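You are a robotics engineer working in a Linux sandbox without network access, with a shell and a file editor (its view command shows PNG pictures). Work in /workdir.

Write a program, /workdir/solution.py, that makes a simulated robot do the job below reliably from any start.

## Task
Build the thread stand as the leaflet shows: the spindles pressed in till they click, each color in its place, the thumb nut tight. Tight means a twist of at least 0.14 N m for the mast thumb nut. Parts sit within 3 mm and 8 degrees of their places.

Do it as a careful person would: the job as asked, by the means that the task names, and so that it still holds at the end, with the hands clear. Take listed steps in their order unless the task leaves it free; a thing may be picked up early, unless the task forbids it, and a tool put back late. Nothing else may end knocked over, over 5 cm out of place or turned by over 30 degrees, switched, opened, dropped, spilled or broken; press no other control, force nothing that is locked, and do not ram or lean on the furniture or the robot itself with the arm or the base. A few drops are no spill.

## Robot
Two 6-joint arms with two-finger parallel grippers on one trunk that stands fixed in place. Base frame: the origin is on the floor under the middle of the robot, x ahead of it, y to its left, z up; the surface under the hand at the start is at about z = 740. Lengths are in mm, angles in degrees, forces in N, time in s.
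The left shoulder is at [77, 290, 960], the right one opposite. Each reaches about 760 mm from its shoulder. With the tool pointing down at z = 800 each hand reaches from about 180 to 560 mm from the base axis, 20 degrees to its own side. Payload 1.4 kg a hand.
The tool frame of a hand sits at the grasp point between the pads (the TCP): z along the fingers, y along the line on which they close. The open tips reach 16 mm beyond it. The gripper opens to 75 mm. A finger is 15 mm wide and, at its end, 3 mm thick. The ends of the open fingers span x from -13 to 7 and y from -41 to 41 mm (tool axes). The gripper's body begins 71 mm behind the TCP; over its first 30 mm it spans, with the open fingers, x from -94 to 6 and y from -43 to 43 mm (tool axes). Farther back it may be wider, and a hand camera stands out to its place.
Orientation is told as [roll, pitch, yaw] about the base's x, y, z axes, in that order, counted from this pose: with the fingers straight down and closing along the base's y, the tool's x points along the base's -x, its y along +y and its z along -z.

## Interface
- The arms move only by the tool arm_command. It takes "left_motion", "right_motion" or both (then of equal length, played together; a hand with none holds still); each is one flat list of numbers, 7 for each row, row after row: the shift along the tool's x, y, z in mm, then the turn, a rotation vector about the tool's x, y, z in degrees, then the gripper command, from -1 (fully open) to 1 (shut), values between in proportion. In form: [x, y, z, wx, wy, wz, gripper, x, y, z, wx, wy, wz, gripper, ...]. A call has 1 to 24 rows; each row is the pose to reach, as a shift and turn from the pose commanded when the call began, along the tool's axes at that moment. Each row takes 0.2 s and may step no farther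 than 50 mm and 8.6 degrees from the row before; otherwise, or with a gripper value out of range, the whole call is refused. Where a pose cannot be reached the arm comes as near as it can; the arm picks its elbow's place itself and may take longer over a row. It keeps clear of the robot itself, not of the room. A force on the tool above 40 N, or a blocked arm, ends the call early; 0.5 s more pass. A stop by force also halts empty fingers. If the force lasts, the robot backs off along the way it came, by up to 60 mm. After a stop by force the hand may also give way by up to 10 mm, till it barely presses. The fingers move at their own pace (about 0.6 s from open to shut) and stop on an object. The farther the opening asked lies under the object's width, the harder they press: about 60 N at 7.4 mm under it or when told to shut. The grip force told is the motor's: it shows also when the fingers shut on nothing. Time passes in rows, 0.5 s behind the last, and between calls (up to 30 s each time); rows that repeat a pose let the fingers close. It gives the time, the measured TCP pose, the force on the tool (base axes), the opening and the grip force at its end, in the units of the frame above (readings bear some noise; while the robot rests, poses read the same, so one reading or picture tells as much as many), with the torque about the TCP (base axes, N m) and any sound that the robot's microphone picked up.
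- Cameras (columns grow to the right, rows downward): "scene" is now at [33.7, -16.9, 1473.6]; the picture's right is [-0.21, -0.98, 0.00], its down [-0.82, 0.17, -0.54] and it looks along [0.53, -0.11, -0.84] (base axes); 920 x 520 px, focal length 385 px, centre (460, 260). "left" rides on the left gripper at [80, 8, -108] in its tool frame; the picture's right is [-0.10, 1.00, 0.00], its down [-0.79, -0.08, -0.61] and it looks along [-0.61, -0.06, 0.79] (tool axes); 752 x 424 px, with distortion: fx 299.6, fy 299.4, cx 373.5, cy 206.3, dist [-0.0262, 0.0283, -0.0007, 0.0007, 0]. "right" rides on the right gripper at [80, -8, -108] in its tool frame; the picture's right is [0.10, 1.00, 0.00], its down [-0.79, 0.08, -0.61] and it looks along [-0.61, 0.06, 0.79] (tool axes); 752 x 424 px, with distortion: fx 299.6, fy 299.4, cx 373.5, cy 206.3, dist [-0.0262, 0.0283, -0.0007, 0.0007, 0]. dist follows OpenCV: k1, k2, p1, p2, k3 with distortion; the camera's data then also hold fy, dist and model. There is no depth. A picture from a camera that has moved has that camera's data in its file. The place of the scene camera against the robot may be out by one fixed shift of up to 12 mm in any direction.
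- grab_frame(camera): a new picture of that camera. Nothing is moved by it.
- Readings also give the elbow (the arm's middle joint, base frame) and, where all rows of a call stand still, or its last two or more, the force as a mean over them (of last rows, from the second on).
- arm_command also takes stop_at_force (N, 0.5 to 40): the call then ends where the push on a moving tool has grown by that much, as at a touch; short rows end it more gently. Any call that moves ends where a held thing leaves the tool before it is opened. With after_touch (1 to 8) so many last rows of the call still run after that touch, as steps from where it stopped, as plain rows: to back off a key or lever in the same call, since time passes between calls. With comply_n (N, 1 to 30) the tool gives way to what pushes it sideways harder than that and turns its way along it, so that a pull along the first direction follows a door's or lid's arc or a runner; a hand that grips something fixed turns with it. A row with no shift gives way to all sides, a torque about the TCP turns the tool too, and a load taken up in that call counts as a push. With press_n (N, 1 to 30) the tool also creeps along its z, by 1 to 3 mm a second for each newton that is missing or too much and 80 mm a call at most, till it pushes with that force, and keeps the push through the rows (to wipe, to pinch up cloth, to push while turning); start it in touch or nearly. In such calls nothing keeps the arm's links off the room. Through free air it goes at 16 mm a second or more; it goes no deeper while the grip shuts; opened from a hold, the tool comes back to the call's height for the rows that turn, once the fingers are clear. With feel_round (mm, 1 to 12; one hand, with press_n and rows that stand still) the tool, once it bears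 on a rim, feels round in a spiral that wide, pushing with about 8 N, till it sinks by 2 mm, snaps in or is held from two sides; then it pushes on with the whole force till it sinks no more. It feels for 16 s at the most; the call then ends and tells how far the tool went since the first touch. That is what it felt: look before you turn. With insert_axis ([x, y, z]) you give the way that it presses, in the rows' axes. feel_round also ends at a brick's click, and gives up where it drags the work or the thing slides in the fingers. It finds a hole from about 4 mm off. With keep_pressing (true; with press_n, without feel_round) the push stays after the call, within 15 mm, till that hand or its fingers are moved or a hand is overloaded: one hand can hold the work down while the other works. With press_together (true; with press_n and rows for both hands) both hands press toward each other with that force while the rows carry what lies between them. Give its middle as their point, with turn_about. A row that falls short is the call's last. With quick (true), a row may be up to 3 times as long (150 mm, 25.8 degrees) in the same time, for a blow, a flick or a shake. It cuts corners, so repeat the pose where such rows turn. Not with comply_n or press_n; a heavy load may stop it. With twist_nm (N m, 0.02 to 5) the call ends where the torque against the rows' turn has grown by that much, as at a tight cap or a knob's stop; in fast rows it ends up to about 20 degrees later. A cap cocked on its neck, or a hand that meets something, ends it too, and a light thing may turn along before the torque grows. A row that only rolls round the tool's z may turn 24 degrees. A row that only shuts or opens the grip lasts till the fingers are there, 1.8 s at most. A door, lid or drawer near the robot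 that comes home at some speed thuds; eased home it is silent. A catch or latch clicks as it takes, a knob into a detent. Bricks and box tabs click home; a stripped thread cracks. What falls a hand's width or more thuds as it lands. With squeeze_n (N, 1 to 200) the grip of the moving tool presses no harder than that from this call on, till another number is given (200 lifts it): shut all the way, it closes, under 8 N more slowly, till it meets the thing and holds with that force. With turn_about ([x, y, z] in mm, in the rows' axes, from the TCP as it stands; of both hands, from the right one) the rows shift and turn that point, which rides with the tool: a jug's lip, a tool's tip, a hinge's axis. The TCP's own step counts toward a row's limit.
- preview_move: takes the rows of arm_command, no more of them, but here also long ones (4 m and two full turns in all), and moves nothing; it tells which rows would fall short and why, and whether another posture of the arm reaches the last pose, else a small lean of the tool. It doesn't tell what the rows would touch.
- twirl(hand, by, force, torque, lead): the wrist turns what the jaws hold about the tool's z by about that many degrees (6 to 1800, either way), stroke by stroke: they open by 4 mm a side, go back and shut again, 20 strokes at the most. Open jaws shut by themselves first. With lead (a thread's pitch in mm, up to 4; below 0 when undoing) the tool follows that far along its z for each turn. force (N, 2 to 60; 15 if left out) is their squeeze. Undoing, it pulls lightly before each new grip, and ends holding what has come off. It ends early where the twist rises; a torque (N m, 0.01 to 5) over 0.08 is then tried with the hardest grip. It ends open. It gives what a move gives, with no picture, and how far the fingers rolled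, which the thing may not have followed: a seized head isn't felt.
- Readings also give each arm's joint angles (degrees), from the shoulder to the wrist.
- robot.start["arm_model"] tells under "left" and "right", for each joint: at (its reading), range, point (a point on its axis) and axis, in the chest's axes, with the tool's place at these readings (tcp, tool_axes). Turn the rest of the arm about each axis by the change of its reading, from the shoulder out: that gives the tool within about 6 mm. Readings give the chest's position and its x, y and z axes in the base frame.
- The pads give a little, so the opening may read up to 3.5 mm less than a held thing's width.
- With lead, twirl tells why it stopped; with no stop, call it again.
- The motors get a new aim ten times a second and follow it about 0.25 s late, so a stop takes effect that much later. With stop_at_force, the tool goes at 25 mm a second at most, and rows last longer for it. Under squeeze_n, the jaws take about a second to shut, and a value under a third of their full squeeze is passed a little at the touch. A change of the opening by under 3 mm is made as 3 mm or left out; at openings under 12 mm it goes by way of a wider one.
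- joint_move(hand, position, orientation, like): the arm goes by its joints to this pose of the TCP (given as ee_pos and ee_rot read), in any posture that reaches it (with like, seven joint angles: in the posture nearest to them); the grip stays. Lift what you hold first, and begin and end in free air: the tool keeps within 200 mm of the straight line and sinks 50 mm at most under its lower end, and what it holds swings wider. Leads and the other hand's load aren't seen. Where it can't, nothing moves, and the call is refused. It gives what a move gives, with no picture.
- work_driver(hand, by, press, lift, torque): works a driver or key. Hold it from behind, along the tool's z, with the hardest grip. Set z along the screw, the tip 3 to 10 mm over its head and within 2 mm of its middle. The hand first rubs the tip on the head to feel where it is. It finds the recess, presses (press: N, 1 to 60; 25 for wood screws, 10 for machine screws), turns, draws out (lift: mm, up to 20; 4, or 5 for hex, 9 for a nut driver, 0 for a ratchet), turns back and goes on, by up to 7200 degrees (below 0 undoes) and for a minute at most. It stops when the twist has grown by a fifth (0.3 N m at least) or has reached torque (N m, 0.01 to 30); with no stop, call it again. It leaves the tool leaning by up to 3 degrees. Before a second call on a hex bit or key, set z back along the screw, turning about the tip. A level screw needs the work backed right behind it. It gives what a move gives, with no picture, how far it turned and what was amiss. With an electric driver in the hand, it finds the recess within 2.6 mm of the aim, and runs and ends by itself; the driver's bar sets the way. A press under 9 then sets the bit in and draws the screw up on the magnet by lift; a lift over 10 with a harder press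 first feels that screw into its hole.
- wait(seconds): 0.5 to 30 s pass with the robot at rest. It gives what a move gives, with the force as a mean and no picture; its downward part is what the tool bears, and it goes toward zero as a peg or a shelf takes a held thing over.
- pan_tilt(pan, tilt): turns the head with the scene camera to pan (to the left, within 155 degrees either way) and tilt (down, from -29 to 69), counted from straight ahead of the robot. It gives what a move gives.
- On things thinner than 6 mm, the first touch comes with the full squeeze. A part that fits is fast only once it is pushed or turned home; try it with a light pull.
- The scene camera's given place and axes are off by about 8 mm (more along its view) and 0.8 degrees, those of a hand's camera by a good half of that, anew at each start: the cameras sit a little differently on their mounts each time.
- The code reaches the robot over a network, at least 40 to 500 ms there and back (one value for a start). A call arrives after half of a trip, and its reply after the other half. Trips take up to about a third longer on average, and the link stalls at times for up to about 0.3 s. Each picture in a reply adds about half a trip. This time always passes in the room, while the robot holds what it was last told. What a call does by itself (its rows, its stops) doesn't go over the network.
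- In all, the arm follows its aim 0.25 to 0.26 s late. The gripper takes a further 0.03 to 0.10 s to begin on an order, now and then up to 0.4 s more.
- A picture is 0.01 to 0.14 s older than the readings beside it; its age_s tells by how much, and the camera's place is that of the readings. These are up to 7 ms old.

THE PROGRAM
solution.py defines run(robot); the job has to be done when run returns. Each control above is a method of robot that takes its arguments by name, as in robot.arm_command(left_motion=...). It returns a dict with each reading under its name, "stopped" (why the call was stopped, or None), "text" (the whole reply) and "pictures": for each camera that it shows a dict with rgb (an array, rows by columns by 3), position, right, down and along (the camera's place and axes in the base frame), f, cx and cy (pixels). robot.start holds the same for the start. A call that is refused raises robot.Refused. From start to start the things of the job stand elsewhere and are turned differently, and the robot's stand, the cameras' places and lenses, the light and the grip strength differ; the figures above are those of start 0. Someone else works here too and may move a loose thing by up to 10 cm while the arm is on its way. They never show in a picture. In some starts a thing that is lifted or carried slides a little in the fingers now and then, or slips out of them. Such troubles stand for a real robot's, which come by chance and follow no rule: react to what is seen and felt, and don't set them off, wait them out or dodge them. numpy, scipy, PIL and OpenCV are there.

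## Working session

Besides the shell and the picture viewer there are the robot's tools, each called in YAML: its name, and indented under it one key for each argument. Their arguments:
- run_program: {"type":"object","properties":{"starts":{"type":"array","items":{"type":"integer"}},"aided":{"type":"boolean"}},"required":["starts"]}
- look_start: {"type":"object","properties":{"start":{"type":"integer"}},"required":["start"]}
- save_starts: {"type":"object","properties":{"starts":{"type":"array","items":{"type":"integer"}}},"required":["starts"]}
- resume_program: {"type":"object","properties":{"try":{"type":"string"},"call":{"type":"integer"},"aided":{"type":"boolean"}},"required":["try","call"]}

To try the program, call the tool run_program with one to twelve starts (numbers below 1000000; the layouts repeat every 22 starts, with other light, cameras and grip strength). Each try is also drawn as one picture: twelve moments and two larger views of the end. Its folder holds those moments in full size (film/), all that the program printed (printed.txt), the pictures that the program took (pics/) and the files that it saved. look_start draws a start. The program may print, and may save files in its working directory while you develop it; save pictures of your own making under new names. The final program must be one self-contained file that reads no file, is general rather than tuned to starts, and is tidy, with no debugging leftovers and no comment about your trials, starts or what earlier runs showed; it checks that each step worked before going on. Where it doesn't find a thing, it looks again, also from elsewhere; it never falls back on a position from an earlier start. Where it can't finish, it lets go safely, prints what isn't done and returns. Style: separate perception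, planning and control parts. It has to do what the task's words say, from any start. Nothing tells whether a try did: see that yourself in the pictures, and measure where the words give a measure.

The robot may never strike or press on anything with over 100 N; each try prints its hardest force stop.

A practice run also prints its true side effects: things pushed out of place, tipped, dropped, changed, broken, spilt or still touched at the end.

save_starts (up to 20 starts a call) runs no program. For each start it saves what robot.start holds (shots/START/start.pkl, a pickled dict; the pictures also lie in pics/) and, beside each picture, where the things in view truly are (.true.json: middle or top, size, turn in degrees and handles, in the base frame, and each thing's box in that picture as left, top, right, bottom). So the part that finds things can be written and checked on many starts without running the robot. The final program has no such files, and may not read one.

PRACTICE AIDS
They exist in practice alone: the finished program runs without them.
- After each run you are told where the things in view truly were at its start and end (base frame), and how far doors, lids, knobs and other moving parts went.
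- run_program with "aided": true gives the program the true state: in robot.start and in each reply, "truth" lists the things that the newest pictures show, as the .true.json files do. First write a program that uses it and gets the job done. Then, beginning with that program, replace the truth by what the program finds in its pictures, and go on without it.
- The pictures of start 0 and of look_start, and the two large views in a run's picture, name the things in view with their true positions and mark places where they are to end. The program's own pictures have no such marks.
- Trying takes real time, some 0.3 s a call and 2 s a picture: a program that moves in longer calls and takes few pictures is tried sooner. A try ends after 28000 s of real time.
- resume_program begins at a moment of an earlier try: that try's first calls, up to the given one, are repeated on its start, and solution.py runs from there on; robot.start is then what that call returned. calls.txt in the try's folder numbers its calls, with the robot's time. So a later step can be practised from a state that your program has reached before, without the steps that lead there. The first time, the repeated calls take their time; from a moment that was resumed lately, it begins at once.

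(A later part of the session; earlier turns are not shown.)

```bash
        tool = shifted(tool, place_of(bar.T) - place_of(goal))
        goal = pose(axes_of(goal), place_of(bar.T))
        arm.glide(backed(tool, distance), pace=5.0)
    arm.settle(tool, across=0.8, along=3.0)
    arm.close(20)
    arm.open_to(PINCH_OPENING)
    arm.glide(backed(tool, BACK_OFF), pace=6.0)
    see_stand(world, arm)
    trace("note", "bar", bar_skew(world, bar))


def bar_skew(world, bar):
    return difference(bar.T, world.base)[5]


class Screwing:
    """Turns the nut on its thread, stroke by stroke."""

    OPENING = 42.0

    def __init__(self, world, nut):
        self.world, self.nut, self.bar = world, nut, nut.place.host
        plan = plan_strokes(world, nut)
        if plan is None:
            raise Mishap("no hand can turn the thumb nut")
        self.arm, self.grip, self.first, self.last = plan

    def _tools(self, angles):
        return pose(turn_about(Z, angles), place_of(self.nut.T)) @ self.grip.holding

    @property
    def gap(self):
        return height_over(self.bar.T, self.nut.T) - BAR_THICKNESS

    def look(self):
        if not see_stand(self.world, self.arm, self.nut):
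            raise Mishap("the thumb nut doesn't show on the mast")
        self.nut.place.offset = at(0, 0, BAR_THICKNESS + self.gap)
        trace("gap", self)

    def approach(self):
        park(self.world, other_arm(self.world, self.arm))
        self.arm.open_to(self.OPENING)
        travel(self.world, self.arm, backed(self._tools(self.first), BACK_OFF))
        for distance in (20, 0):
            self.look()
            self.arm.glide(backed(self._tools(self.first), distance), pace=5.0)

    def leave(self):
        self.arm.glide(backed(self.arm.tool, BACK_OFF), pace=6.0)

    def stroke(self, squeeze, torque, span):
        """Grips the nut, turns it by span degrees at most and goes back. Tells whether it resisted with the torque."""
        arm, start = self.arm, self._tools(self.first)
        arm.settle(start, across=1.5, along=1.5, tries=3)
        angles = self.first + max(self.last - self.first, -span) * eased(13.3)
        aims = arm.calibration.reading_for(self._tools(angles))
        has_resisted = arm.close_and_twist(squeeze, aims, torque)
        trace("stroke", self, squeeze, has_resisted)
        if abs(arm.opening - self.grip.width) > 5:
            raise Mishap("the fingers missed the thumb nut")
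        reached = norm(difference(aims, arm.reading)[:, 3:]).argmin()
        arm.open_to(self.OPENING, aims[reached::-1])
        return has_resisted

    def run_down(self, gap):
        """Spins the nut with a light grip till it is within gap mm of the bar, or resists."""
        for _ in range(14):
            self.look()
            strokes = int(np.clip((self.gap - gap) / 0.5, 1, 4))
            if self.gap < gap or any(self.stroke(20, 0.11, 120) for _ in range(strokes)) and self.gap < 1.5:
                return
        raise Mishap("the thumb nut doesn't go down its thread")

    def tighten(self):
        """Turns the nut home, then on in short strokes till it resists with well over the twist that is asked for."""
        for _ in range(10):
            if self.stroke(20, 0.11, 120):
                break
            self.look()
        for squeeze in (32, 32, 32, 38, 38, 44, 44, 50, 50, 60):
            self.look()
            if self.stroke(squeeze, TIGHT, 25):
                return self.look()
        raise Mishap("the thumb nut doesn't get tight")
''')
sub(f,"# ======================================================================== control: putting the parts together\n","# ======================================================================== control: putting the parts together\n\nTIGHT = 0.2  # N m\n")
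sub('src/j_sight.py','''def see_stand(world, arm):
    """Updates the arm's calibration and the stand's pose. Tells whether the base shows where it should."""
    sighting = Sighting(world, [arm])
    return sighting.conclude().support(sighting.base) > FOUND
''','''def see_stand(world, arm, part=None):
    """Updates the arm's calibration and the stand's pose. Tells whether the seated part, or the base, shows."""
    sighting = Sighting(world, [arm])
    return sighting.conclude().support(sighting.parts[part] if part else sighting.base) > FOUND
''')
E
cat > src/l_finding.py <<'E'
import numpy as np
from k_handling import *
from tracing import trace

# ======================================================================== control: looking for things

HEAD_POSES = ((0, 55), (18, 48), (-18, 48), (0, 42), (0, 65))


def survey_room(link, world):
    """Finds the board, the base and what stands about, and reads the leaflet. Gives the cones' colours in their order."""
    for pan, tilt in HEAD_POSES:
        link.call("pan_tilt", pan=pan, tilt=tilt)
        view = link.view("scene")
        board = find_board(view)
        leaflet = board and read_leaflet(view.at(board[1]))
        if leaflet:
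            break
    else:
        raise Mishap("the parts board and the leaflet don't show")
    (robot_base, camera), (colours, sheet) = board, leaflet
    for arm in world.arms:
        arm.calibration = Calibration(arm.chain, robot_base, arm.posture)
        arm.update()
    world.head = Head(link, camera)
    world.fixtures = [(TRUNK, robot_base), (BEYOND_TABLE, np.eye(4))]
    world.clutter = [(shape, np.eye(4)) for shape in (sheet, *Survey(view.at(camera), world).clutter())]
    return colours


def find_stand(world):
    """Finds the base afresh with the head's camera, if need be with the arms out of the way."""
    for arm in (None, *world.arms):
        if arm:
            park(world, arm)
        T = find_base(world.head.view(), world)
        if T is not None:
            return world.move_base(T)
    raise Mishap("the base doesn't show")


def calibrate(world, arm):
    """Finds where the hand's camera sits and how the arm's readings are off, by looking at the base."""
    mount, good_looks = None, 0
    for x, y, elevation, distance in ((0, 0, 60, 290), (0, 60, 40, 225), (30, 130, 70, 225), (0, 0, 45, 360), (0, 40, 70, 290)):
        if post_lookout(world, [arm], apply(world.base, (x, y * arm.side, 10)), elevation=elevation, distance=distance):
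            if mount is None:
                mount = find_camera_mount(arm.link.view(arm.name), arm.side, arm.opening)
                arm.mount = arm.mount if mount is None else mount
            good_looks += see_stand(world, arm)
        if good_looks == 3:
            return park(world, arm)
    raise Mishap(f"the {arm.name} hand's camera doesn't show the base")


def free_arms(world):
    return [arm for arm in world.arms if not arm.held]


def locate(world, part):
    """Takes a close look at a part whose place is roughly known, and more from elsewhere if in doubt.

    Tells whether it is there.
    """
    sights, results = [], []
    for _ in range(3):
        arm = post_lookout(world, free_arms(world), part.middle, subjects=[part], sights=sights)
        if arm is None:
            break
        sights.append(part.middle - place_of(arm.tool @ arm.mount))
        support, T, is_level = recognise(world, arm, part)
        middle = apply(T, part.shape.middle)
        agreeing = [result for result in results if min(support, result[0]) > 0.4 and norm(middle - result[3]) < 6]
        results.append((support, T, is_level, middle))
        if agreeing or support > (0.58 if is_level else 0.64):
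            part.T, part.level, _ = best_of([results[-1], *agreeing], 1)[0]
            part.doubt = 2.0
            return True
        if len(results) > 1 and max(result[0] for result in results) < 0.4:
            break
    return False


def overviews(world):
    """Pictures that cover the table: from the head, then from the hands."""
    for arm in world.arms:
        park(world, arm)
    yield world.head.view()
    for x, y in ((0, 0), (-120, 200), (-120, -200), (120, 200), (120, -200), (-40, 380), (-40, -380), (140, 0), (-170, 0)):
        arm = post_lookout(world, free_arms(world), np.array([x, y, 0.0]), distance=290.0)
        if arm:
            sighting = Sighting(world, [arm])
            sighting.conclude()
            yield sighting.views[0].at(arm.tool @ arm.mount)


def search_for(world, part):
    """Looks all over the table for a part that isn't where it was thought to be."""
    part.T, tried = None, []
    for number, view in enumerate(overviews(world)):
        for T in Survey(view, world).spots(part)[:2 if number else 4]:
            middle = apply(T, part.shape.middle)
            if sum(norm(middle - other) < 15 for other in tried) < 1 + (number > 2):
                tried.append(middle)
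                part.T, part.doubt = T, 12.0
                if locate(world, part):
                    return
                part.T = None
    raise Mishap(f"the {part.name} doesn't show anywhere")


def spot_parts(world):
    """Gives each part that has no place yet a rough one, by the head's camera."""
    survey = Survey(world.head.view(), world)
    for part in world.parts:
        if part.T is None:
            part.T, part.doubt = next(iter(survey.spots(part)), None), 12.0


def make_sure_of(world, part):
    if part.T is None or part.doubt > 2 and not locate(world, part):
        search_for(world, part)
E
cat > src/n_job.py <<'E'
import numpy as np
from m_fitting_in import *
from tracing import trace

# ======================================================================== the job

ATTEMPTS = 7


class Job:
    """Builds the stand in the leaflet's order, and keeps a list of what is still to do."""

    def __init__(self, robot):
        self.link, self.world = Link(robot), World()
        self.world.arms = [Arm(self.link, "left"), Arm(self.link, "right")]
        self.to_do = ["bobbin", "mast", "spindles", "cone holders", "cones", "guide bar", "thumb nut on", "thumb nut tight"]
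        self.awkward = []

    def run(self):
        world = self.world
        colours = self.get_ready()
        self.fit(BOBBIN, [Place(BOBBIN_SEAT)])
        mast, = self.fit(MAST, [Place(MAST_SEAT)])
        spindles = self.fit(SPINDLE, [Place(seat) for seat in SPINDLE_SEATS])
        holders = self.fit(HOLDER, [Place(at(0, 0, COLLAR), spindle) for spindle in spindles])
        self.fit(CONE, [Place(at(0, 0, FLANGE), holder) for holder in holders], colours)
        bar, = self.fit(BAR, [Place(at(0, 0, MAST_SHOULDER), mast)])
        nut, = self.fit(NUT, [Place(at(0, 0, BAR_THICKNESS + THREAD_START), bar)])
        self.persist(self.screw_down, nut, bar)
        self.to_do.pop(0)

    def get_ready(self):
        """Finds everything. Gives the cones' colours from left to right."""
        world = self.world
        for arm in world.arms:
            arm.jump(parking_reading(arm))
        colours = survey_room(self.link, world)
        loose = [*(Part(CONE, colour=colour) for colour in colours), Part(NUT), *(Part(HOLDER) for _ in range(3)), Part(BOBBIN)]
        world.parts = [Part(MAST, MAST_ON_BEARERS, 1.0), Part(BAR, BAR_ON_BEARERS, 1.0),
                       *(Part(SPINDLE, seat, 1.0) for seat in RACK_SEATS), *loose]
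        find_stand(world)
        spot_parts(world)
        for arm in world.arms:
            self.persist(calibrate, world, arm)
        for part in sorted(world.placed(), key=lambda part: -part.middle[1]):
            if part.doubt > 2 and not self.persist(locate, world, part):
                part.T = None
        for part in loose:
            self.persist(make_sure_of, world, part)
        stand = [(shape, world.base @ T) for shape, T in FINISHED_STAND]
        self.awkward = [part for part in loose if part.kind is not BOBBIN and not stays_handy(world, part, stand)]
        trace("step", self, "ready")
        return colours

    def persist(self, action, *arguments):
        """Does the action, putting things right and trying again where it goes wrong."""
        for attempt in range(ATTEMPTS):
            try:
                if attempt:
                    self.recover(attempt)
                return action(*arguments)
            except Mishap as mishap:
                trace("mishap", self, mishap)
                last = mishap
        raise last

    def recover(self, attempt):
        """Draws the hands back and finds the stand again; every other time, a held part is put down."""
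        world = self.world
        for arm in world.arms:
            withdraw(world, arm)
        find_stand(world)
        for arm in world.arms:
            if arm.held and attempt % 2 == 0:
                put_aside(world, arm)

    def fit(self, kind, places, colours=None):
        """Puts a part of the kind at each of the places. Gives the parts."""
        parts = []
        for place, colour in zip(places, colours or [None] * len(places)):
            candidates = [part for part in self.world.parts if part.kind is kind and part.colour == colour and not part.place]
            part = min(candidates, key=lambda part: (part not in self.awkward, -part.middle[1] if part.T is not None else np.inf))
            self.awkward = [other for other in self.awkward if other is not part and not self.persist(self.move_aside, other)]
            self.persist(self.install, part, place)
            parts.append(part)
            trace("step", self, part.name)
        self.to_do.pop(0)
        return parts

    def move_aside(self, part):
        """Moves a part to a free spot if a hand can get at it. Tells whether it could."""
        make_sure_of(self.world, part)
        transfer = plan_staging(self.world, part)
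        trace("plan", part, transfer)
        if transfer:
            if not transfer.arm.held:
                take(self.world, part, transfer)
            set_down(self.world, transfer.arm, transfer.goal)
        return transfer is not None

    def fetch(self, part, place):
        """Gets the part into a hand that can bring it to its place, by way of free spots if need be. Gives that arm."""
        world = self.world
        for _ in range(5):
            make_sure_of(world, part)
            goal, rise = world.pose_of(place), ENTRY[part.kind] + HOVER
            transfer = plan_transfer(world, part, goal, rise + 10)
            trace("plan", part, transfer)
            if transfer is None:
                self.make_room(part)
                continue
            is_threaded = norm(place_of(part.T - goal)[:2]) < 5
            take(world, part, transfer, rise - height_over(goal, part.T) if is_threaded else LIFT)
            if transfer.final:
                return transfer.arm
            set_down(world, transfer.arm, transfer.goal)
        raise Mishap(f"no hand can bring the {part.name} to its place")

    def make_room(self, part):
        neighbours = [other for other in self.world.placed(part) if other.kind.round and not other.place
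                      and other.kind is not SPINDLE and norm(other.middle - part.middle) < 120]
        if not any(self.move_aside(other) for other in sorted(neighbours, key=lambda other: norm(other.middle - part.middle))):
            part.doubt = 8.0
            raise Mishap(f"no hand can get at the {part.name}")

    def install(self, part, place):
        world = self.world
        arm = next((arm for arm in world.arms if arm.held is part), None) or self.fetch(part, place)
        put_in(world, arm, place)
        miss = see_seated(world, world.arms, part, place)
        if miss is None or norm(miss[:3]) > 2.5 or norm(miss[3:5]) > 6:
            part.level, part.doubt = False, 12.0 if miss is None else 2.0
            raise Mishap(f"the {part.name} doesn't sit in its place")
        world.seat(part, place)

    def screw_down(self, nut, bar):
        screwing = Screwing(self.world, nut)
        screwing.approach()
        screwing.run_down(1.0)
        if abs(bar_skew(self.world, bar) - 1) > 1.5:
            screwing.leave()
            centre_bar(self.world, bar, 1.5)
            screwing.approach()
        trace("step", self, "run down")
        screwing.tighten()
        screwing.leave()

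    def finish(self):
        """Puts down what is still held, and takes the hands away."""
        for arm in self.world.arms:
            try:
                withdraw(self.world, arm)
                if arm.held:
                    put_aside(self.world, arm)
                park(self.world, arm)
            except Mishap as mishap:
                print(f"The {arm.name} hand couldn't be cleared: {mishap}.")


def run(robot):
    job = Job(robot)
    try:
        job.run()
        print("The thread stand is built.")
    except Mishap as mishap:
        print(f"Stopped: {mishap}. Not done: {', '.join(job.to_do)}.")
    finally:
        job.finish()
E
python3 - <<'E'
import sys;sys.path[:0]=['/workdir/dev']
from ed import *
f='src/c_things.py'
sub(f,"TABLE_TOP = Shape().block((-900, 900), (-1200, 1200), (TABLE - 100, TABLE))\n",'''TABLE_TOP = Shape().block((-900, 900), (-1200, 1200), (TABLE - 100, TABLE))
BEYOND_TABLE = Shape().block((-500, 600), (630, 900), (TABLE, 220)).block((-500, 600), (720, 900), (TABLE, 370))
TRUNK = Shape().block((-200, 100), (-200, 200), (700, 1400)).block((-200, 150), (-450, 450), (700, 790))  # in the robot's frame
''')
open(f,'a').write('''
FINISHED_STAND = [(MAST.shape, MAST_SEAT), (BAR.shape, MAST_SEAT @ at(0, 0, MAST_SHOULDER)),
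                  *((kind.shape, seat @ at(0, 0, z)) for seat in SPINDLE_SEATS for kind, z in ((SPINDLE, 0), (CONE, COLLAR + FLANGE)))]
''')
open('src/k_handling.py','a').write('''

def put_aside(world, arm):
    """Puts the held part down at a free spot, in whatever way it can lie there."""
    part = arm.held
    for spot in free_spots(world, part, arm):
        for tilt in part.kind.rests:
            for azimuth in range(0, 1 if part.kind.round and not tilt else 360, 30):
                goal = part.kind.resting(spot, tilt, azimuth)
                if plan_placing(arm, world, goal, LIFT) is not None:
                    return set_down(world, arm, goal)
    raise Mishap(f"the {part.name} can't be put down")


def withdraw(world, arm):
    """Takes the hand, and what it holds, clear of whatever it is near."""
    solids = [(BASE, world.base), (BOARD, np.eye(4)), (TABLE_TOP, np.eye(4)), *world.occluders(arm.held)]

    def room(shape, T):
        return min(shape.gaps(T[None], *solid)[0] for solid in solids)

    if arm.held:
        rise = next((rise for rise in range(0, 90, 5) if room(arm.held.shape, shifted(arm.held.T, rise * Z)) > 5), 0)
        if rise:
            arm.glide(shifted(arm.tool, rise * Z), pace=4.0)
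    elif room(arm.shape, arm.tool) < 10:
        arm.open_to(max(arm.opening, arm.release_opening))
        arm.glide(backed(arm.tool, BACK_OFF), pace=6.0)
''')
E
cat > dev/tracing.py <<'E'
"development traces"
import time,pickle,numpy as np,cv2,traceback,sys
np.set_printoptions(precision=2,suppress=True,linewidth=200)
from a_geometry import *
STATE={'truth':[],'n':0,'origin':np.zeros(3),'file':None,'t0':time.time(),'clock':0}
SHOTS=[]
def log(*a):
    if STATE['file'] is None: STATE['file']=open('log.txt','w',buffering=1)
    print(f"#{STATE['n']}",*a,file=STATE['file'])
NAMES={'bobbin':'wound bobbin','thumb nut':'mast thumb nut','mast':'square mast'}
def truth_of(part,T=None):
    T=part.T if T is None else T
    if T is None: return None
    ts=[t for t in STATE['truth'] if 'centre' in t and (t['name']==NAMES.get(part.name,part.name) or part.colour and t['name']==part.colour+' thread cone')]
    return min(ts,key=lambda t:norm(np.array(t['centre'])-STATE['origin']-apply(T,part.shape.middle))) if ts else None
def err(part,T=None):
    t=truth_of(part,T)
    if not t: return ''
    T=part.T if T is None else T;m=part.shape.middle if part.kind.name!='cone' else np.array([0,0,29.])
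    return f"err{(apply(T,m)-(np.array(t['centre'])-STATE['origin'])).round(1)} tilt {angle_between(axis_of(T),Z):.1f}/{t['tilt']}"
def tru(*names): return ' '.join(f"{t['name'].split()[-1]}{np.array(t['centre'])-STATE['origin']} y{t['yaw']} t{t['tilt']}" for t in STATE['truth'] if t['name'] in names)
def dump(view,items,tag):
    SHOTS.append(dict(jpg=cv2.imencode('.png',view.rgb.astype(np.uint8))[1],camera=view.camera,focal=view.focal,centre=view.centre,dist=view.distortion,blocked=np.packbits(view.blocked),tag=f"{tag}#{STATE['n']}",cam='hand',items=items,truth=STATE['truth'],origin=STATE['origin'],occ=[T for s,T in view.occluders]));view.shot=len(SHOTS)-1
def save(): pickle.dump(SHOTS,open('shots.pkl','wb'))
def desc(T):
    z=axis_of(T);return f"az{bearing(z):.0f} tilt{angle_between(z,-Z):.0f} lean{np.degrees(np.arcsin(T[2,1])):.0f}"
def state(arm,goal):
    d=difference(arm.lead,goal);return f"off{d} push{arm.push.round(1)} F{arm.read('ft_force')} w{arm.opening}"
def checkpoint(job,name):
    from c_things import Kind,Grip,BOBBIN,NUT,HOLDER,CONE,SPINDLE,MAST,BAR
    K=[BOBBIN,NUT,HOLDER,CONE,SPINDLE,MAST,BAR];link=job.link;r=link.robot;link.robot=None;rd=link.readings;link.readings=None
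    class P(pickle.Pickler):
        def persistent_id(s,o):
            if isinstance(o,Kind): return ('k',o.name)
            for k in K:
                if o is k.shape: return ('s',k.name)
    P(open(f'cp_{name}.pkl','wb')).dump((job,STATE['origin'],STATE['n']));link.robot=r;link.readings=rd
def restore(robot,path):
    from c_things import BOBBIN,NUT,HOLDER,CONE,SPINDLE,MAST,BAR
    class U(pickle.Unpickler):
        def persistent_load(s,i): k=[k for k in (BOBBIN,NUT,HOLDER,CONE,SPINDLE,MAST,BAR) if k.name==i[1]][0];return k if i[0]=='k' else k.shape
    job,o,STATE['n']=U(open(path,'rb')).load();job.link.robot=Spy(robot);STATE['origin']=o;job.link.readings=robot.start;return job
def trace(what,*a):
    if what=='anchor':
        sg,arm,view,f=a;dump(view,[],arm.name[0]);view.arm=arm
        log('   look',view.shot,arm.name[0],'sup',' '.join(f'{f.support(b):.2f}/{len(f.matches(b))}' for b in sg.bodies if len(f.matches(b))),'ign',len(view.ignored),'tw',f.twists.get(view.freedoms[0],np.zeros(6)).round(1))
    elif what=='find':
        sg,part,body,f=a
        if f.support()<.4: log('  WEAK find',part.name,'sup %.2f n %d'%(f.support(),len(f.matches())),err(part,f.pose(body)))
        sg.subject=part
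    elif what=='recognise':
        part,sup,T,level,overlap,there=a;SHOTS[-1]['items']=SHOTS[-1]['items']+[(part.kind.name,T)]
        log('  recognise',part.name,len(SHOTS)-1,'sup %.2f'%sup,'level',level,'overlap %.0f'%overlap,there,apply(T,part.shape.middle).round(),err(part,T))
    elif what=='conclude':
        sg,f=a
        for v in sg.views:
            SHOTS[v.shot]['camera']=v.arm.tool@v.arm.mount;SHOTS[v.shot]['items']=[('base',sg.world.base)]+[(p.kind.name,p.T) for p in sg.world.placed()]
        p=getattr(sg,'subject',None)
        if p in sg.parts:
            b=sg.parts[p];log('   fit',p.name,[v.shot for v in sg.views],' '.join(f'{f.support(b,v):.2f}/{len(f.matches(b,v))}' for v in sg.views),f.twists[b.freedoms[0]].round(1),err(p),'base',difference(sg.world.base,np.eye(4))[[0,1,5]].round(1))
    elif what=='lookout': z=axis_of(a[2]);log('   lookout',a[0].name[0],'cost %.1f az %.0f tilt %.0f'%(a[1],bearing(z),angle_between(z,-Z)),place_of(a[2]).round(),'legs',a[3] and len(a[3])-1)
    elif what=='closed': log('  closed',a[1].name,'w',a[0].opening,'g',a[0].read('grip_force'),'off',difference(a[0].tool,a[2]).round(1))
    elif what=='line_up': log('  line_up',a[1].name,'miss',a[2].round(1),a[3])
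    elif what in('bear','turn','rub','slid','pressed'): log(' ',what,state(*a[:2]),*a[2:])
    elif what=='plan':
        p,t=a;log(' PLAN',p.name,p.middle.round(),t and f"{t.arm.name} final={t.final} cost {t.cost:.1f} {desc(p.T@t.tool_on_part)} hold {desc(t.grip.holding)} to {place_of(t.goal).round()}")
    elif what=='set_down': log('  set_down',a[0].name,err(a[0]))
    elif what=='gap': log('  gap %.2f'%a[0].gap,'skew %.1f'%difference(a[0].bar.T,a[0].world.base)[5],tru('mast thumb nut','guide bar','thread stand base'))
    elif what=='stroke': s=a[0];log('  stroke',*a[1:],'turned %.0f'%(bearing(axis_of(s.arm.tool))-s.first),'dz %.1f'%(s.arm.tool-s._tools(s.first))[2,3],'M',s.arm.read('ft_torque'),'w',s.arm.opening)
    elif what=='step': log('STEP',a[1],'clock',STATE['clock'],'real %.0f'%(time.time()-STATE['t0']),'cpu %.0f'%time.process_time());checkpoint(a[0],STATE['n']);save()
    elif what=='mishap': log('MISHAP',a[1],'@',' < '.join(f.name for f in traceback.extract_tb(a[1].__traceback__)[:0:-1]));checkpoint(a[0],STATE['n']);save()
    else: log(' ',*a)
class Spy:
    KNOWN=('left','right','chest','head','clock','text','truth','pictures','arm_model','taken')
    def __init__(s,robot):
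        s.robot=robot;s.start=robot.start;s.Refused=robot.Refused;STATE['truth']=robot.start.get('truth') or [];s.prev={};s.orient()
    def orient(s):
        for t in STATE['truth']:
            if t['name']=='square mast' and not STATE['origin'].any(): b=t['centre'];STATE['origin']=np.array([b[0]-133.5,round((b[1]-185)/10)*10,751.])
    def __getattr__(s,name):
        def call(**k):
            try: r=getattr(s.robot,name)(**k)
            finally: STATE['n']+=1
            STATE['truth']=r.get('truth') or STATE['truth'];STATE['clock']=r.get('clock',STATE['clock']);s.orient()
            if name!='grab_frame':
                extra=[l for l in r['text'].split('\n') if l and not l.startswith(s.KNOWN)]
                if extra: log('  !',name,*[e[:260] for e in extra])
            return r
        return call
E
cat > dev/solution_dev.py <<'E'
import sys;sys.path[:0]=['/workdir/src','/workdir/dev']
import n_job,tracing,traceback
def run(robot):
    try: n_job.run(tracing.Spy(robot))
    except Exception: tracing.log(traceback.format_exc());print(traceback.format_exc())
    finally: tracing.log('END',tracing.STATE['clock']);tracing.save()
E
cp dev/solution_dev.py solution.py
python3 - <<'E'
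import sys;sys.path[:0]=['/workdir/dev']
from ed import *
sub('dev/dbg.py',"    C=s['camera'];","    if 'rgb' not in s: s['rgb']=cv2.imdecode(s['jpg'],1)\n    C=s['camera'];")
sub('dev/fake.py',"""            C=at(34,-17,1474)@pose(turn_about(Y,145)@turn_about(Z,-90));pic=dict(rgb=np.zeros((520,920,3),np.uint8),f=385,cx=460,cy=260)""","""            C=at(34,-17,1474)@pose(turn_about(Y,145)@turn_about(Z,-90));pic=dict(rgb=np.zeros((520,920,3),np.uint8),f=385,cx=460,cy=260)""")
sub('dev/fake.py',"    import solution;","    import i_survey;i_survey.read_leaflet=lambda v:(('red','yellow','blue'),Shape().block((280,400),(180,580),(0,280)))\n    import solution;")
sub('dev/fake.py',"BOBBIN:(120,60,150)","BOBBIN:(110,105,115)")
sub('dev/fake.py',"(190,160,110),9e3","(180,160,120),9e3")
E
timeout 560 python3 dev/fake.py 11; grep -v "   look\|   fit" /tmp/fake/log.txt | cut -c1-200 | head -70
```

```text
Stopped: the red cone doesn't show anywhere. Not done: bobbin, mast, spindles, cone holders, cones, guide bar, thumb nut on, thumb nut tight.
#4   board 0.7302525120923229
#5   base 0.6176777300820304 [-0.42 -0.14  0.    0.    0.    0.03]
#29   recognise cone holder 6 sup 0.65 level True overlap -25 True [-31. 357.  14.] err[0.4 0.9 0.1] tilt 0.0/0
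#31   recognise cone holder 7 sup 0.65 level True overlap -25 True [ 62. 239.  14.] err[0.2 1.1 0.1] tilt 0.0/0
#34   recognise cone holder 8 sup 0.65 level False overlap -24 True [-85. 234.   9.] err[ 2.1  0.7 -2.3] tilt 26.0/26
#37   recognise bobbin 9 sup 0.60 level True overlap -25 True [124.  26.   6.] err[ 0.4  1.1 -0.1] tilt 0.0/0
#40   recognise thumb nut 10 sup 0.62 level True overlap -25 True [-108.  -57.   -4.] err[0.1 0.9 0.5] tilt 0.0/0
#43   recognise blue cone 11 sup 0.71 level True overlap -25 True [ -30. -263.   31.] err[0.3 1.2 0.1] tilt 0.0/0
#45   recognise red cone 12 sup 0.68 level True overlap -25 False [  67. -338.   31.] err[1.3 0.9 0.2] tilt 0.0/0
#47   recognise red cone 13 sup 0.73 level True overlap -25 False [  66. -338.   31.] err[0.1 1.2 0.1] tilt 0.1/0
#49   recognise yellow cone 14 sup 0.68 level True overlap -25 False [   3. -405.   20.] err[0.3 1.2 0. ] tilt 0.0/0
#51   recognise yellow cone 15 sup 0.68 level True overlap -25 False [   3. -406.   20.] err[0.6 0.2 0.1] tilt 0.0/0
#57   recognise red cone 16 sup 0.69 level True overlap -25 False [  66. -338.   31.] err[0.4 0.9 0.1] tilt 0.1/0
#59   recognise red cone 17 sup 0.70 level True overlap -25 False [  67. -339.   31.] err[0.9 0.4 0.2] tilt 0.1/0
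#61   recognise red cone 18 sup 0.70 level True overlap -25 False [  66. -338.   31.] err[0.2 1.  0.1] tilt 0.0/0
#63   recognise red cone 19 sup 0.69 level True overlap -25 False [  66. -338.   31.] err[0.7 0.6 0.1] tilt 0.0/0
#71   recognise red cone 22 sup 0.38 level True overlap -17 False [  60. -326.   19.] err[-5.7 10.9 -9.7] tilt 96.2/0
#73   recognise red cone 23 sup 0.34 level True overlap -25 False [  54. -337.   19.] err[-9.6  1.4 -9.8] tilt 96.2/0
#75   recognise red cone 24 sup 0.00 level True overlap -25 False [ 139. -452.   20.] err[  73.2 -113.   -11. ] tilt 0.0/0
#77   recognise red cone 25 sup 0.08 level True overlap -25 False [ 136. -449.    8.] err[  68.9 -108.1  -20.7] tilt 96.3/0
#82   recognise red cone 27 sup 0.71 level True overlap -25 False [  66. -338.   31.] err[0.3 1.1 0.1] tilt 0.0/0
#84   recognise red cone 28 sup 0.69 level True overlap -25 False [  66. -338.   31.] err[0.2 0.6 0.1] tilt 0.0/0
#94   recognise red cone 33 sup 0.67 level True overlap -25 False [  66. -338.   31.] err[0.6 1.1 0. ] tilt 0.1/0
#96   recognise red cone 34 sup 0.71 level True overlap -25 False [  66. -338.   31.] err[0.3 0.7 0.1] tilt 0.0/0
#100   recognise red cone 36 sup 0.33 level True overlap -25 False [  57. -392.    8.] err[ -8.7 -51.5 -20.8] tilt 96.2/0
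#102   recognise red cone 37 sup 0.48 level True overlap -25 False [  86. -357.    8.] err[ 18.4 -19.  -20.9] tilt 96.3/0
#104 MISHAP the red cone doesn't show anywhere @ search_for < make_sure_of
#105   base 0.43226177527725185 [-0.64 -0.22 -0.    0.   -0.   -0.18]
#111   recognise red cone 39 sup 0.69 level True overlap -25 False [  66. -338.   31.] err[0.3 1.  0. ] tilt 0.1/0
#113   recognise red cone 40 sup 0.71 level True overlap -25 False [  66. -338.   31.] err[0.4 0.6 0.1] tilt 0.1/0
#115   recognise red cone 41 sup 0.70 level True overlap -25 False [  66. -338.   31.] err[0.1 1.  0. ] tilt 0.0/0
#117   recognise red cone 42 sup 0.69 level True overlap -25 False [  66. -338.   31.] err[0.3 0.8 0.1] tilt 0.0/0
#125   recognise red cone 45 sup 0.38 level True overlap -17 False [  60. -326.   19.] err[-5.9 11.  -9.7] tilt 96.2/0
#127   recognise red cone 46 sup 0.34 level True overlap -25 False [  54. -337.   19.] err[-9.7  1.4 -9.8] tilt 96.2/0
#129   recognise red cone 47 sup 0.00 level True overlap -25 False [ 141. -459.   20.] err[  74.8 -119.9  -11. ] tilt 0.0/0
#131   recognise red cone 48 sup 0.07 level True overlap -25 False [ 134. -452.    8.] err[  67.  -111.6  -20.7] tilt 96.3/0
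#136   recognise red cone 50 sup 0.71 level True overlap -25 False [  66. -338.   31.] err[0.2 1.1 0.1] tilt 0.0/0
#138   recognise red cone 51 sup 0.68 level True overlap -25 False [  66. -338.   31.] err[0.3 0.7 0.1] tilt 0.1/0
#148   recognise red cone 56 sup 0.67 level True overlap -25 False [  66. -338.   31.] err[ 0.6  1.1 -0. ] tilt 0.0/0
#150   recognise red cone 57 sup 0.71 level True overlap -25 False [  66. -338.   31.] err[0.5 0.5 0.1] tilt 0.0/0
#154   recognise red cone 59 sup 0.33 level True overlap -25 False [  58. -392.    8.] err[ -8.2 -51.5 -20.8] tilt 96.2/0
#156   recognise red cone 60 sup 0.47 level True overlap -25 False [  86. -356.    8.] err[ 18.5 -18.3 -20.9] tilt 96.3/0
#158 MISHAP the red cone doesn't show anywhere @ search_for < make_sure_of
#159   base 0.43188260672964607 [-0.61 -0.25 -0.   -0.    0.   -0.2 ]
#165   recognise red cone 62 sup 0.69 level True overlap -25 False [  66. -338.   31.] err[0.3 0.9 0. ] tilt 0.1/0
#167   recognise red cone 63 sup 0.71 level True overlap -25 False [  66. -339.   31.] err[0.5 0.5 0.1] tilt 0.1/0
#169   recognise red cone 64 sup 0.69 level True overlap -25 False [  66. -338.   31.] err[0.2 1.  0. ] tilt 0.0/0
#171   recognise red cone 65 sup 0.69 level True overlap -25 False [  66. -338.   31.] err[0.4 0.8 0.1] tilt 0.0/0
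#179   recognise red cone 68 sup 0.38 level True overlap -17 False [  60. -326.   19.] err[-6.  11.  -9.7] tilt 96.2/0
#181   recognise red cone 69 sup 0.34 level True overlap -25 False [  54. -337.   19.] err[-9.6  1.4 -9.8] tilt 96.2/0
#183   recognise red cone 70 sup 0.00 level True overlap -25 False [ 141. -459.   20.] err[  74.8 -119.9  -11. ] tilt 0.0/0
#185   recognise red cone 71 sup 0.07 level True overlap -25 False [ 134. -452.    8.] err[  67.1 -111.4  -20.7] tilt 96.3/0
#190   recognise red cone 73 sup 0.71 level True overlap -25 False [  66. -338.   31.] err[0.2 1.1 0.1] tilt 0.0/0
#192   recognise red cone 74 sup 0.68 level True overlap -25 False [  66. -338.   31.] err[0.3 0.7 0.1] tilt 0.1/0
#202   recognise red cone 79 sup 0.67 level True overlap -25 False [  66. -338.   31.] err[ 0.7  1.  -0. ] tilt 0.0/0
#204   recognise red cone 80 sup 0.71 level True overlap -25 False [  66. -338.   31.] err[0.3 0.6 0.1] tilt 0.0/0
#208   recognise red cone 82 sup 0.33 level True overlap -25 False [  57. -392.    8.] err[ -8.7 -51.5 -20.8] tilt 96.3/0
#210   recognise red cone 83 sup 0.47 level True overlap -25 False [  86. -357.    8.] err[ 18.4 -19.  -20.9] tilt 96.3/0
#212 MISHAP the red cone doesn't show anywhere @ search_for < make_sure_of
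#213   base 0.43210338303939494 [-0.63 -0.23  0.   -0.    0.   -0.19]
#219   recognise red cone 85 sup 0.69 level True overlap -25 False [  66. -338.   31.] err[0.3 0.9 0. ] tilt 0.1/0
#221   recognise red cone 86 sup 0.71 level True overlap -25 False [  66. -338.   31.] err[0.4 0.5 0.1] tilt 0.1/0
#223   recognise red cone 87 sup 0.70 level True overlap -25 False [  66. -338.   31.] err[0.1 1.  0. ] tilt 0.0/0
#225   recognise red cone 88 sup 0.68 level True overlap -25 False [  66. -338.   31.] err[0.4 0.7 0.1] tilt 0.0/0
#233   recognise red cone 91 sup 0.38 level True overlap -17 False [  60. -326.   19.] err[-6.  11.  -9.7] tilt 96.2/0
#235   recognise red cone 92 sup 0.35 level True overlap -25 False [  54. -337.   19.] err[-9.7  1.2 -9.8] tilt 96.2/0
#237   recognise red cone 93 sup 0.00 level True overlap -25 False [ 141. -459.   20.] err[  74.8 -119.9  -11. ] tilt 0.0/0
#239   recognise red cone 94 sup 0.07 level True overlap -25 False [ 134. -452.    8.] err[  67.2 -111.4  -20.7] tilt 96.3/0
#244   recognise red cone 96 sup 0.71 level True overlap -25 False [  66. -338.   31.] err[0.2 1.1 0.1] tilt 0.0/0
#246   recognise red cone 97 sup 0.68 level True overlap -25 False [  66. -338.   31.] err[0.3 0.7 0.1] tilt 0.0/0
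```

```bash
cd /workdir && ls && wc -l src/* dev/*.py && cat dev/solution_dev.py && cat dev/tracing.py
```

```text
dev
pics
runs
shots
solution.py
src
start0
tab.py
v
      0 src/__pycache__
    141 src/a_geometry.py
     61 src/b_kinematics.py
    132 src/c_shapes.py
    223 src/c_things.py
    277 src/d_fitting.py
    111 src/e_calibration.py
     80 src/f_world.py
    273 src/g_planning.py
    221 src/h_control.py
    213 src/i_survey.py
    170 src/j_sight.py
    142 src/k_handling.py
    122 src/l_finding.py
    207 src/m_fitting_in.py
    168 src/n_job.py
     55 dev/aided.py
     24 dev/ba0.py
     51 dev/cal.py
     30 dev/cal2.py
     22 dev/cal3.py
     28 dev/cal4.py
     35 dev/cal5.py
     39 dev/cal6.py
     44 dev/ctl.py
     55 dev/dbg.py
     39 dev/dims.py
     44 dev/dims2.py
      4 dev/ed.py
     75 dev/fake.py
     31 dev/fingers.py
     10 dev/fr.py
     65 dev/kin.py
     50 dev/lab.py
     18 dev/mont.py
     59 dev/offline.py
     13 dev/ov.py
      6 dev/solution_dev.py
      8 dev/st.py
      7 dev/sv.py
      4 dev/t.py
     89 dev/tracing.py
     16 dev/vis.py
   3462 totalwc: src/__pycache__: Is a directory
```

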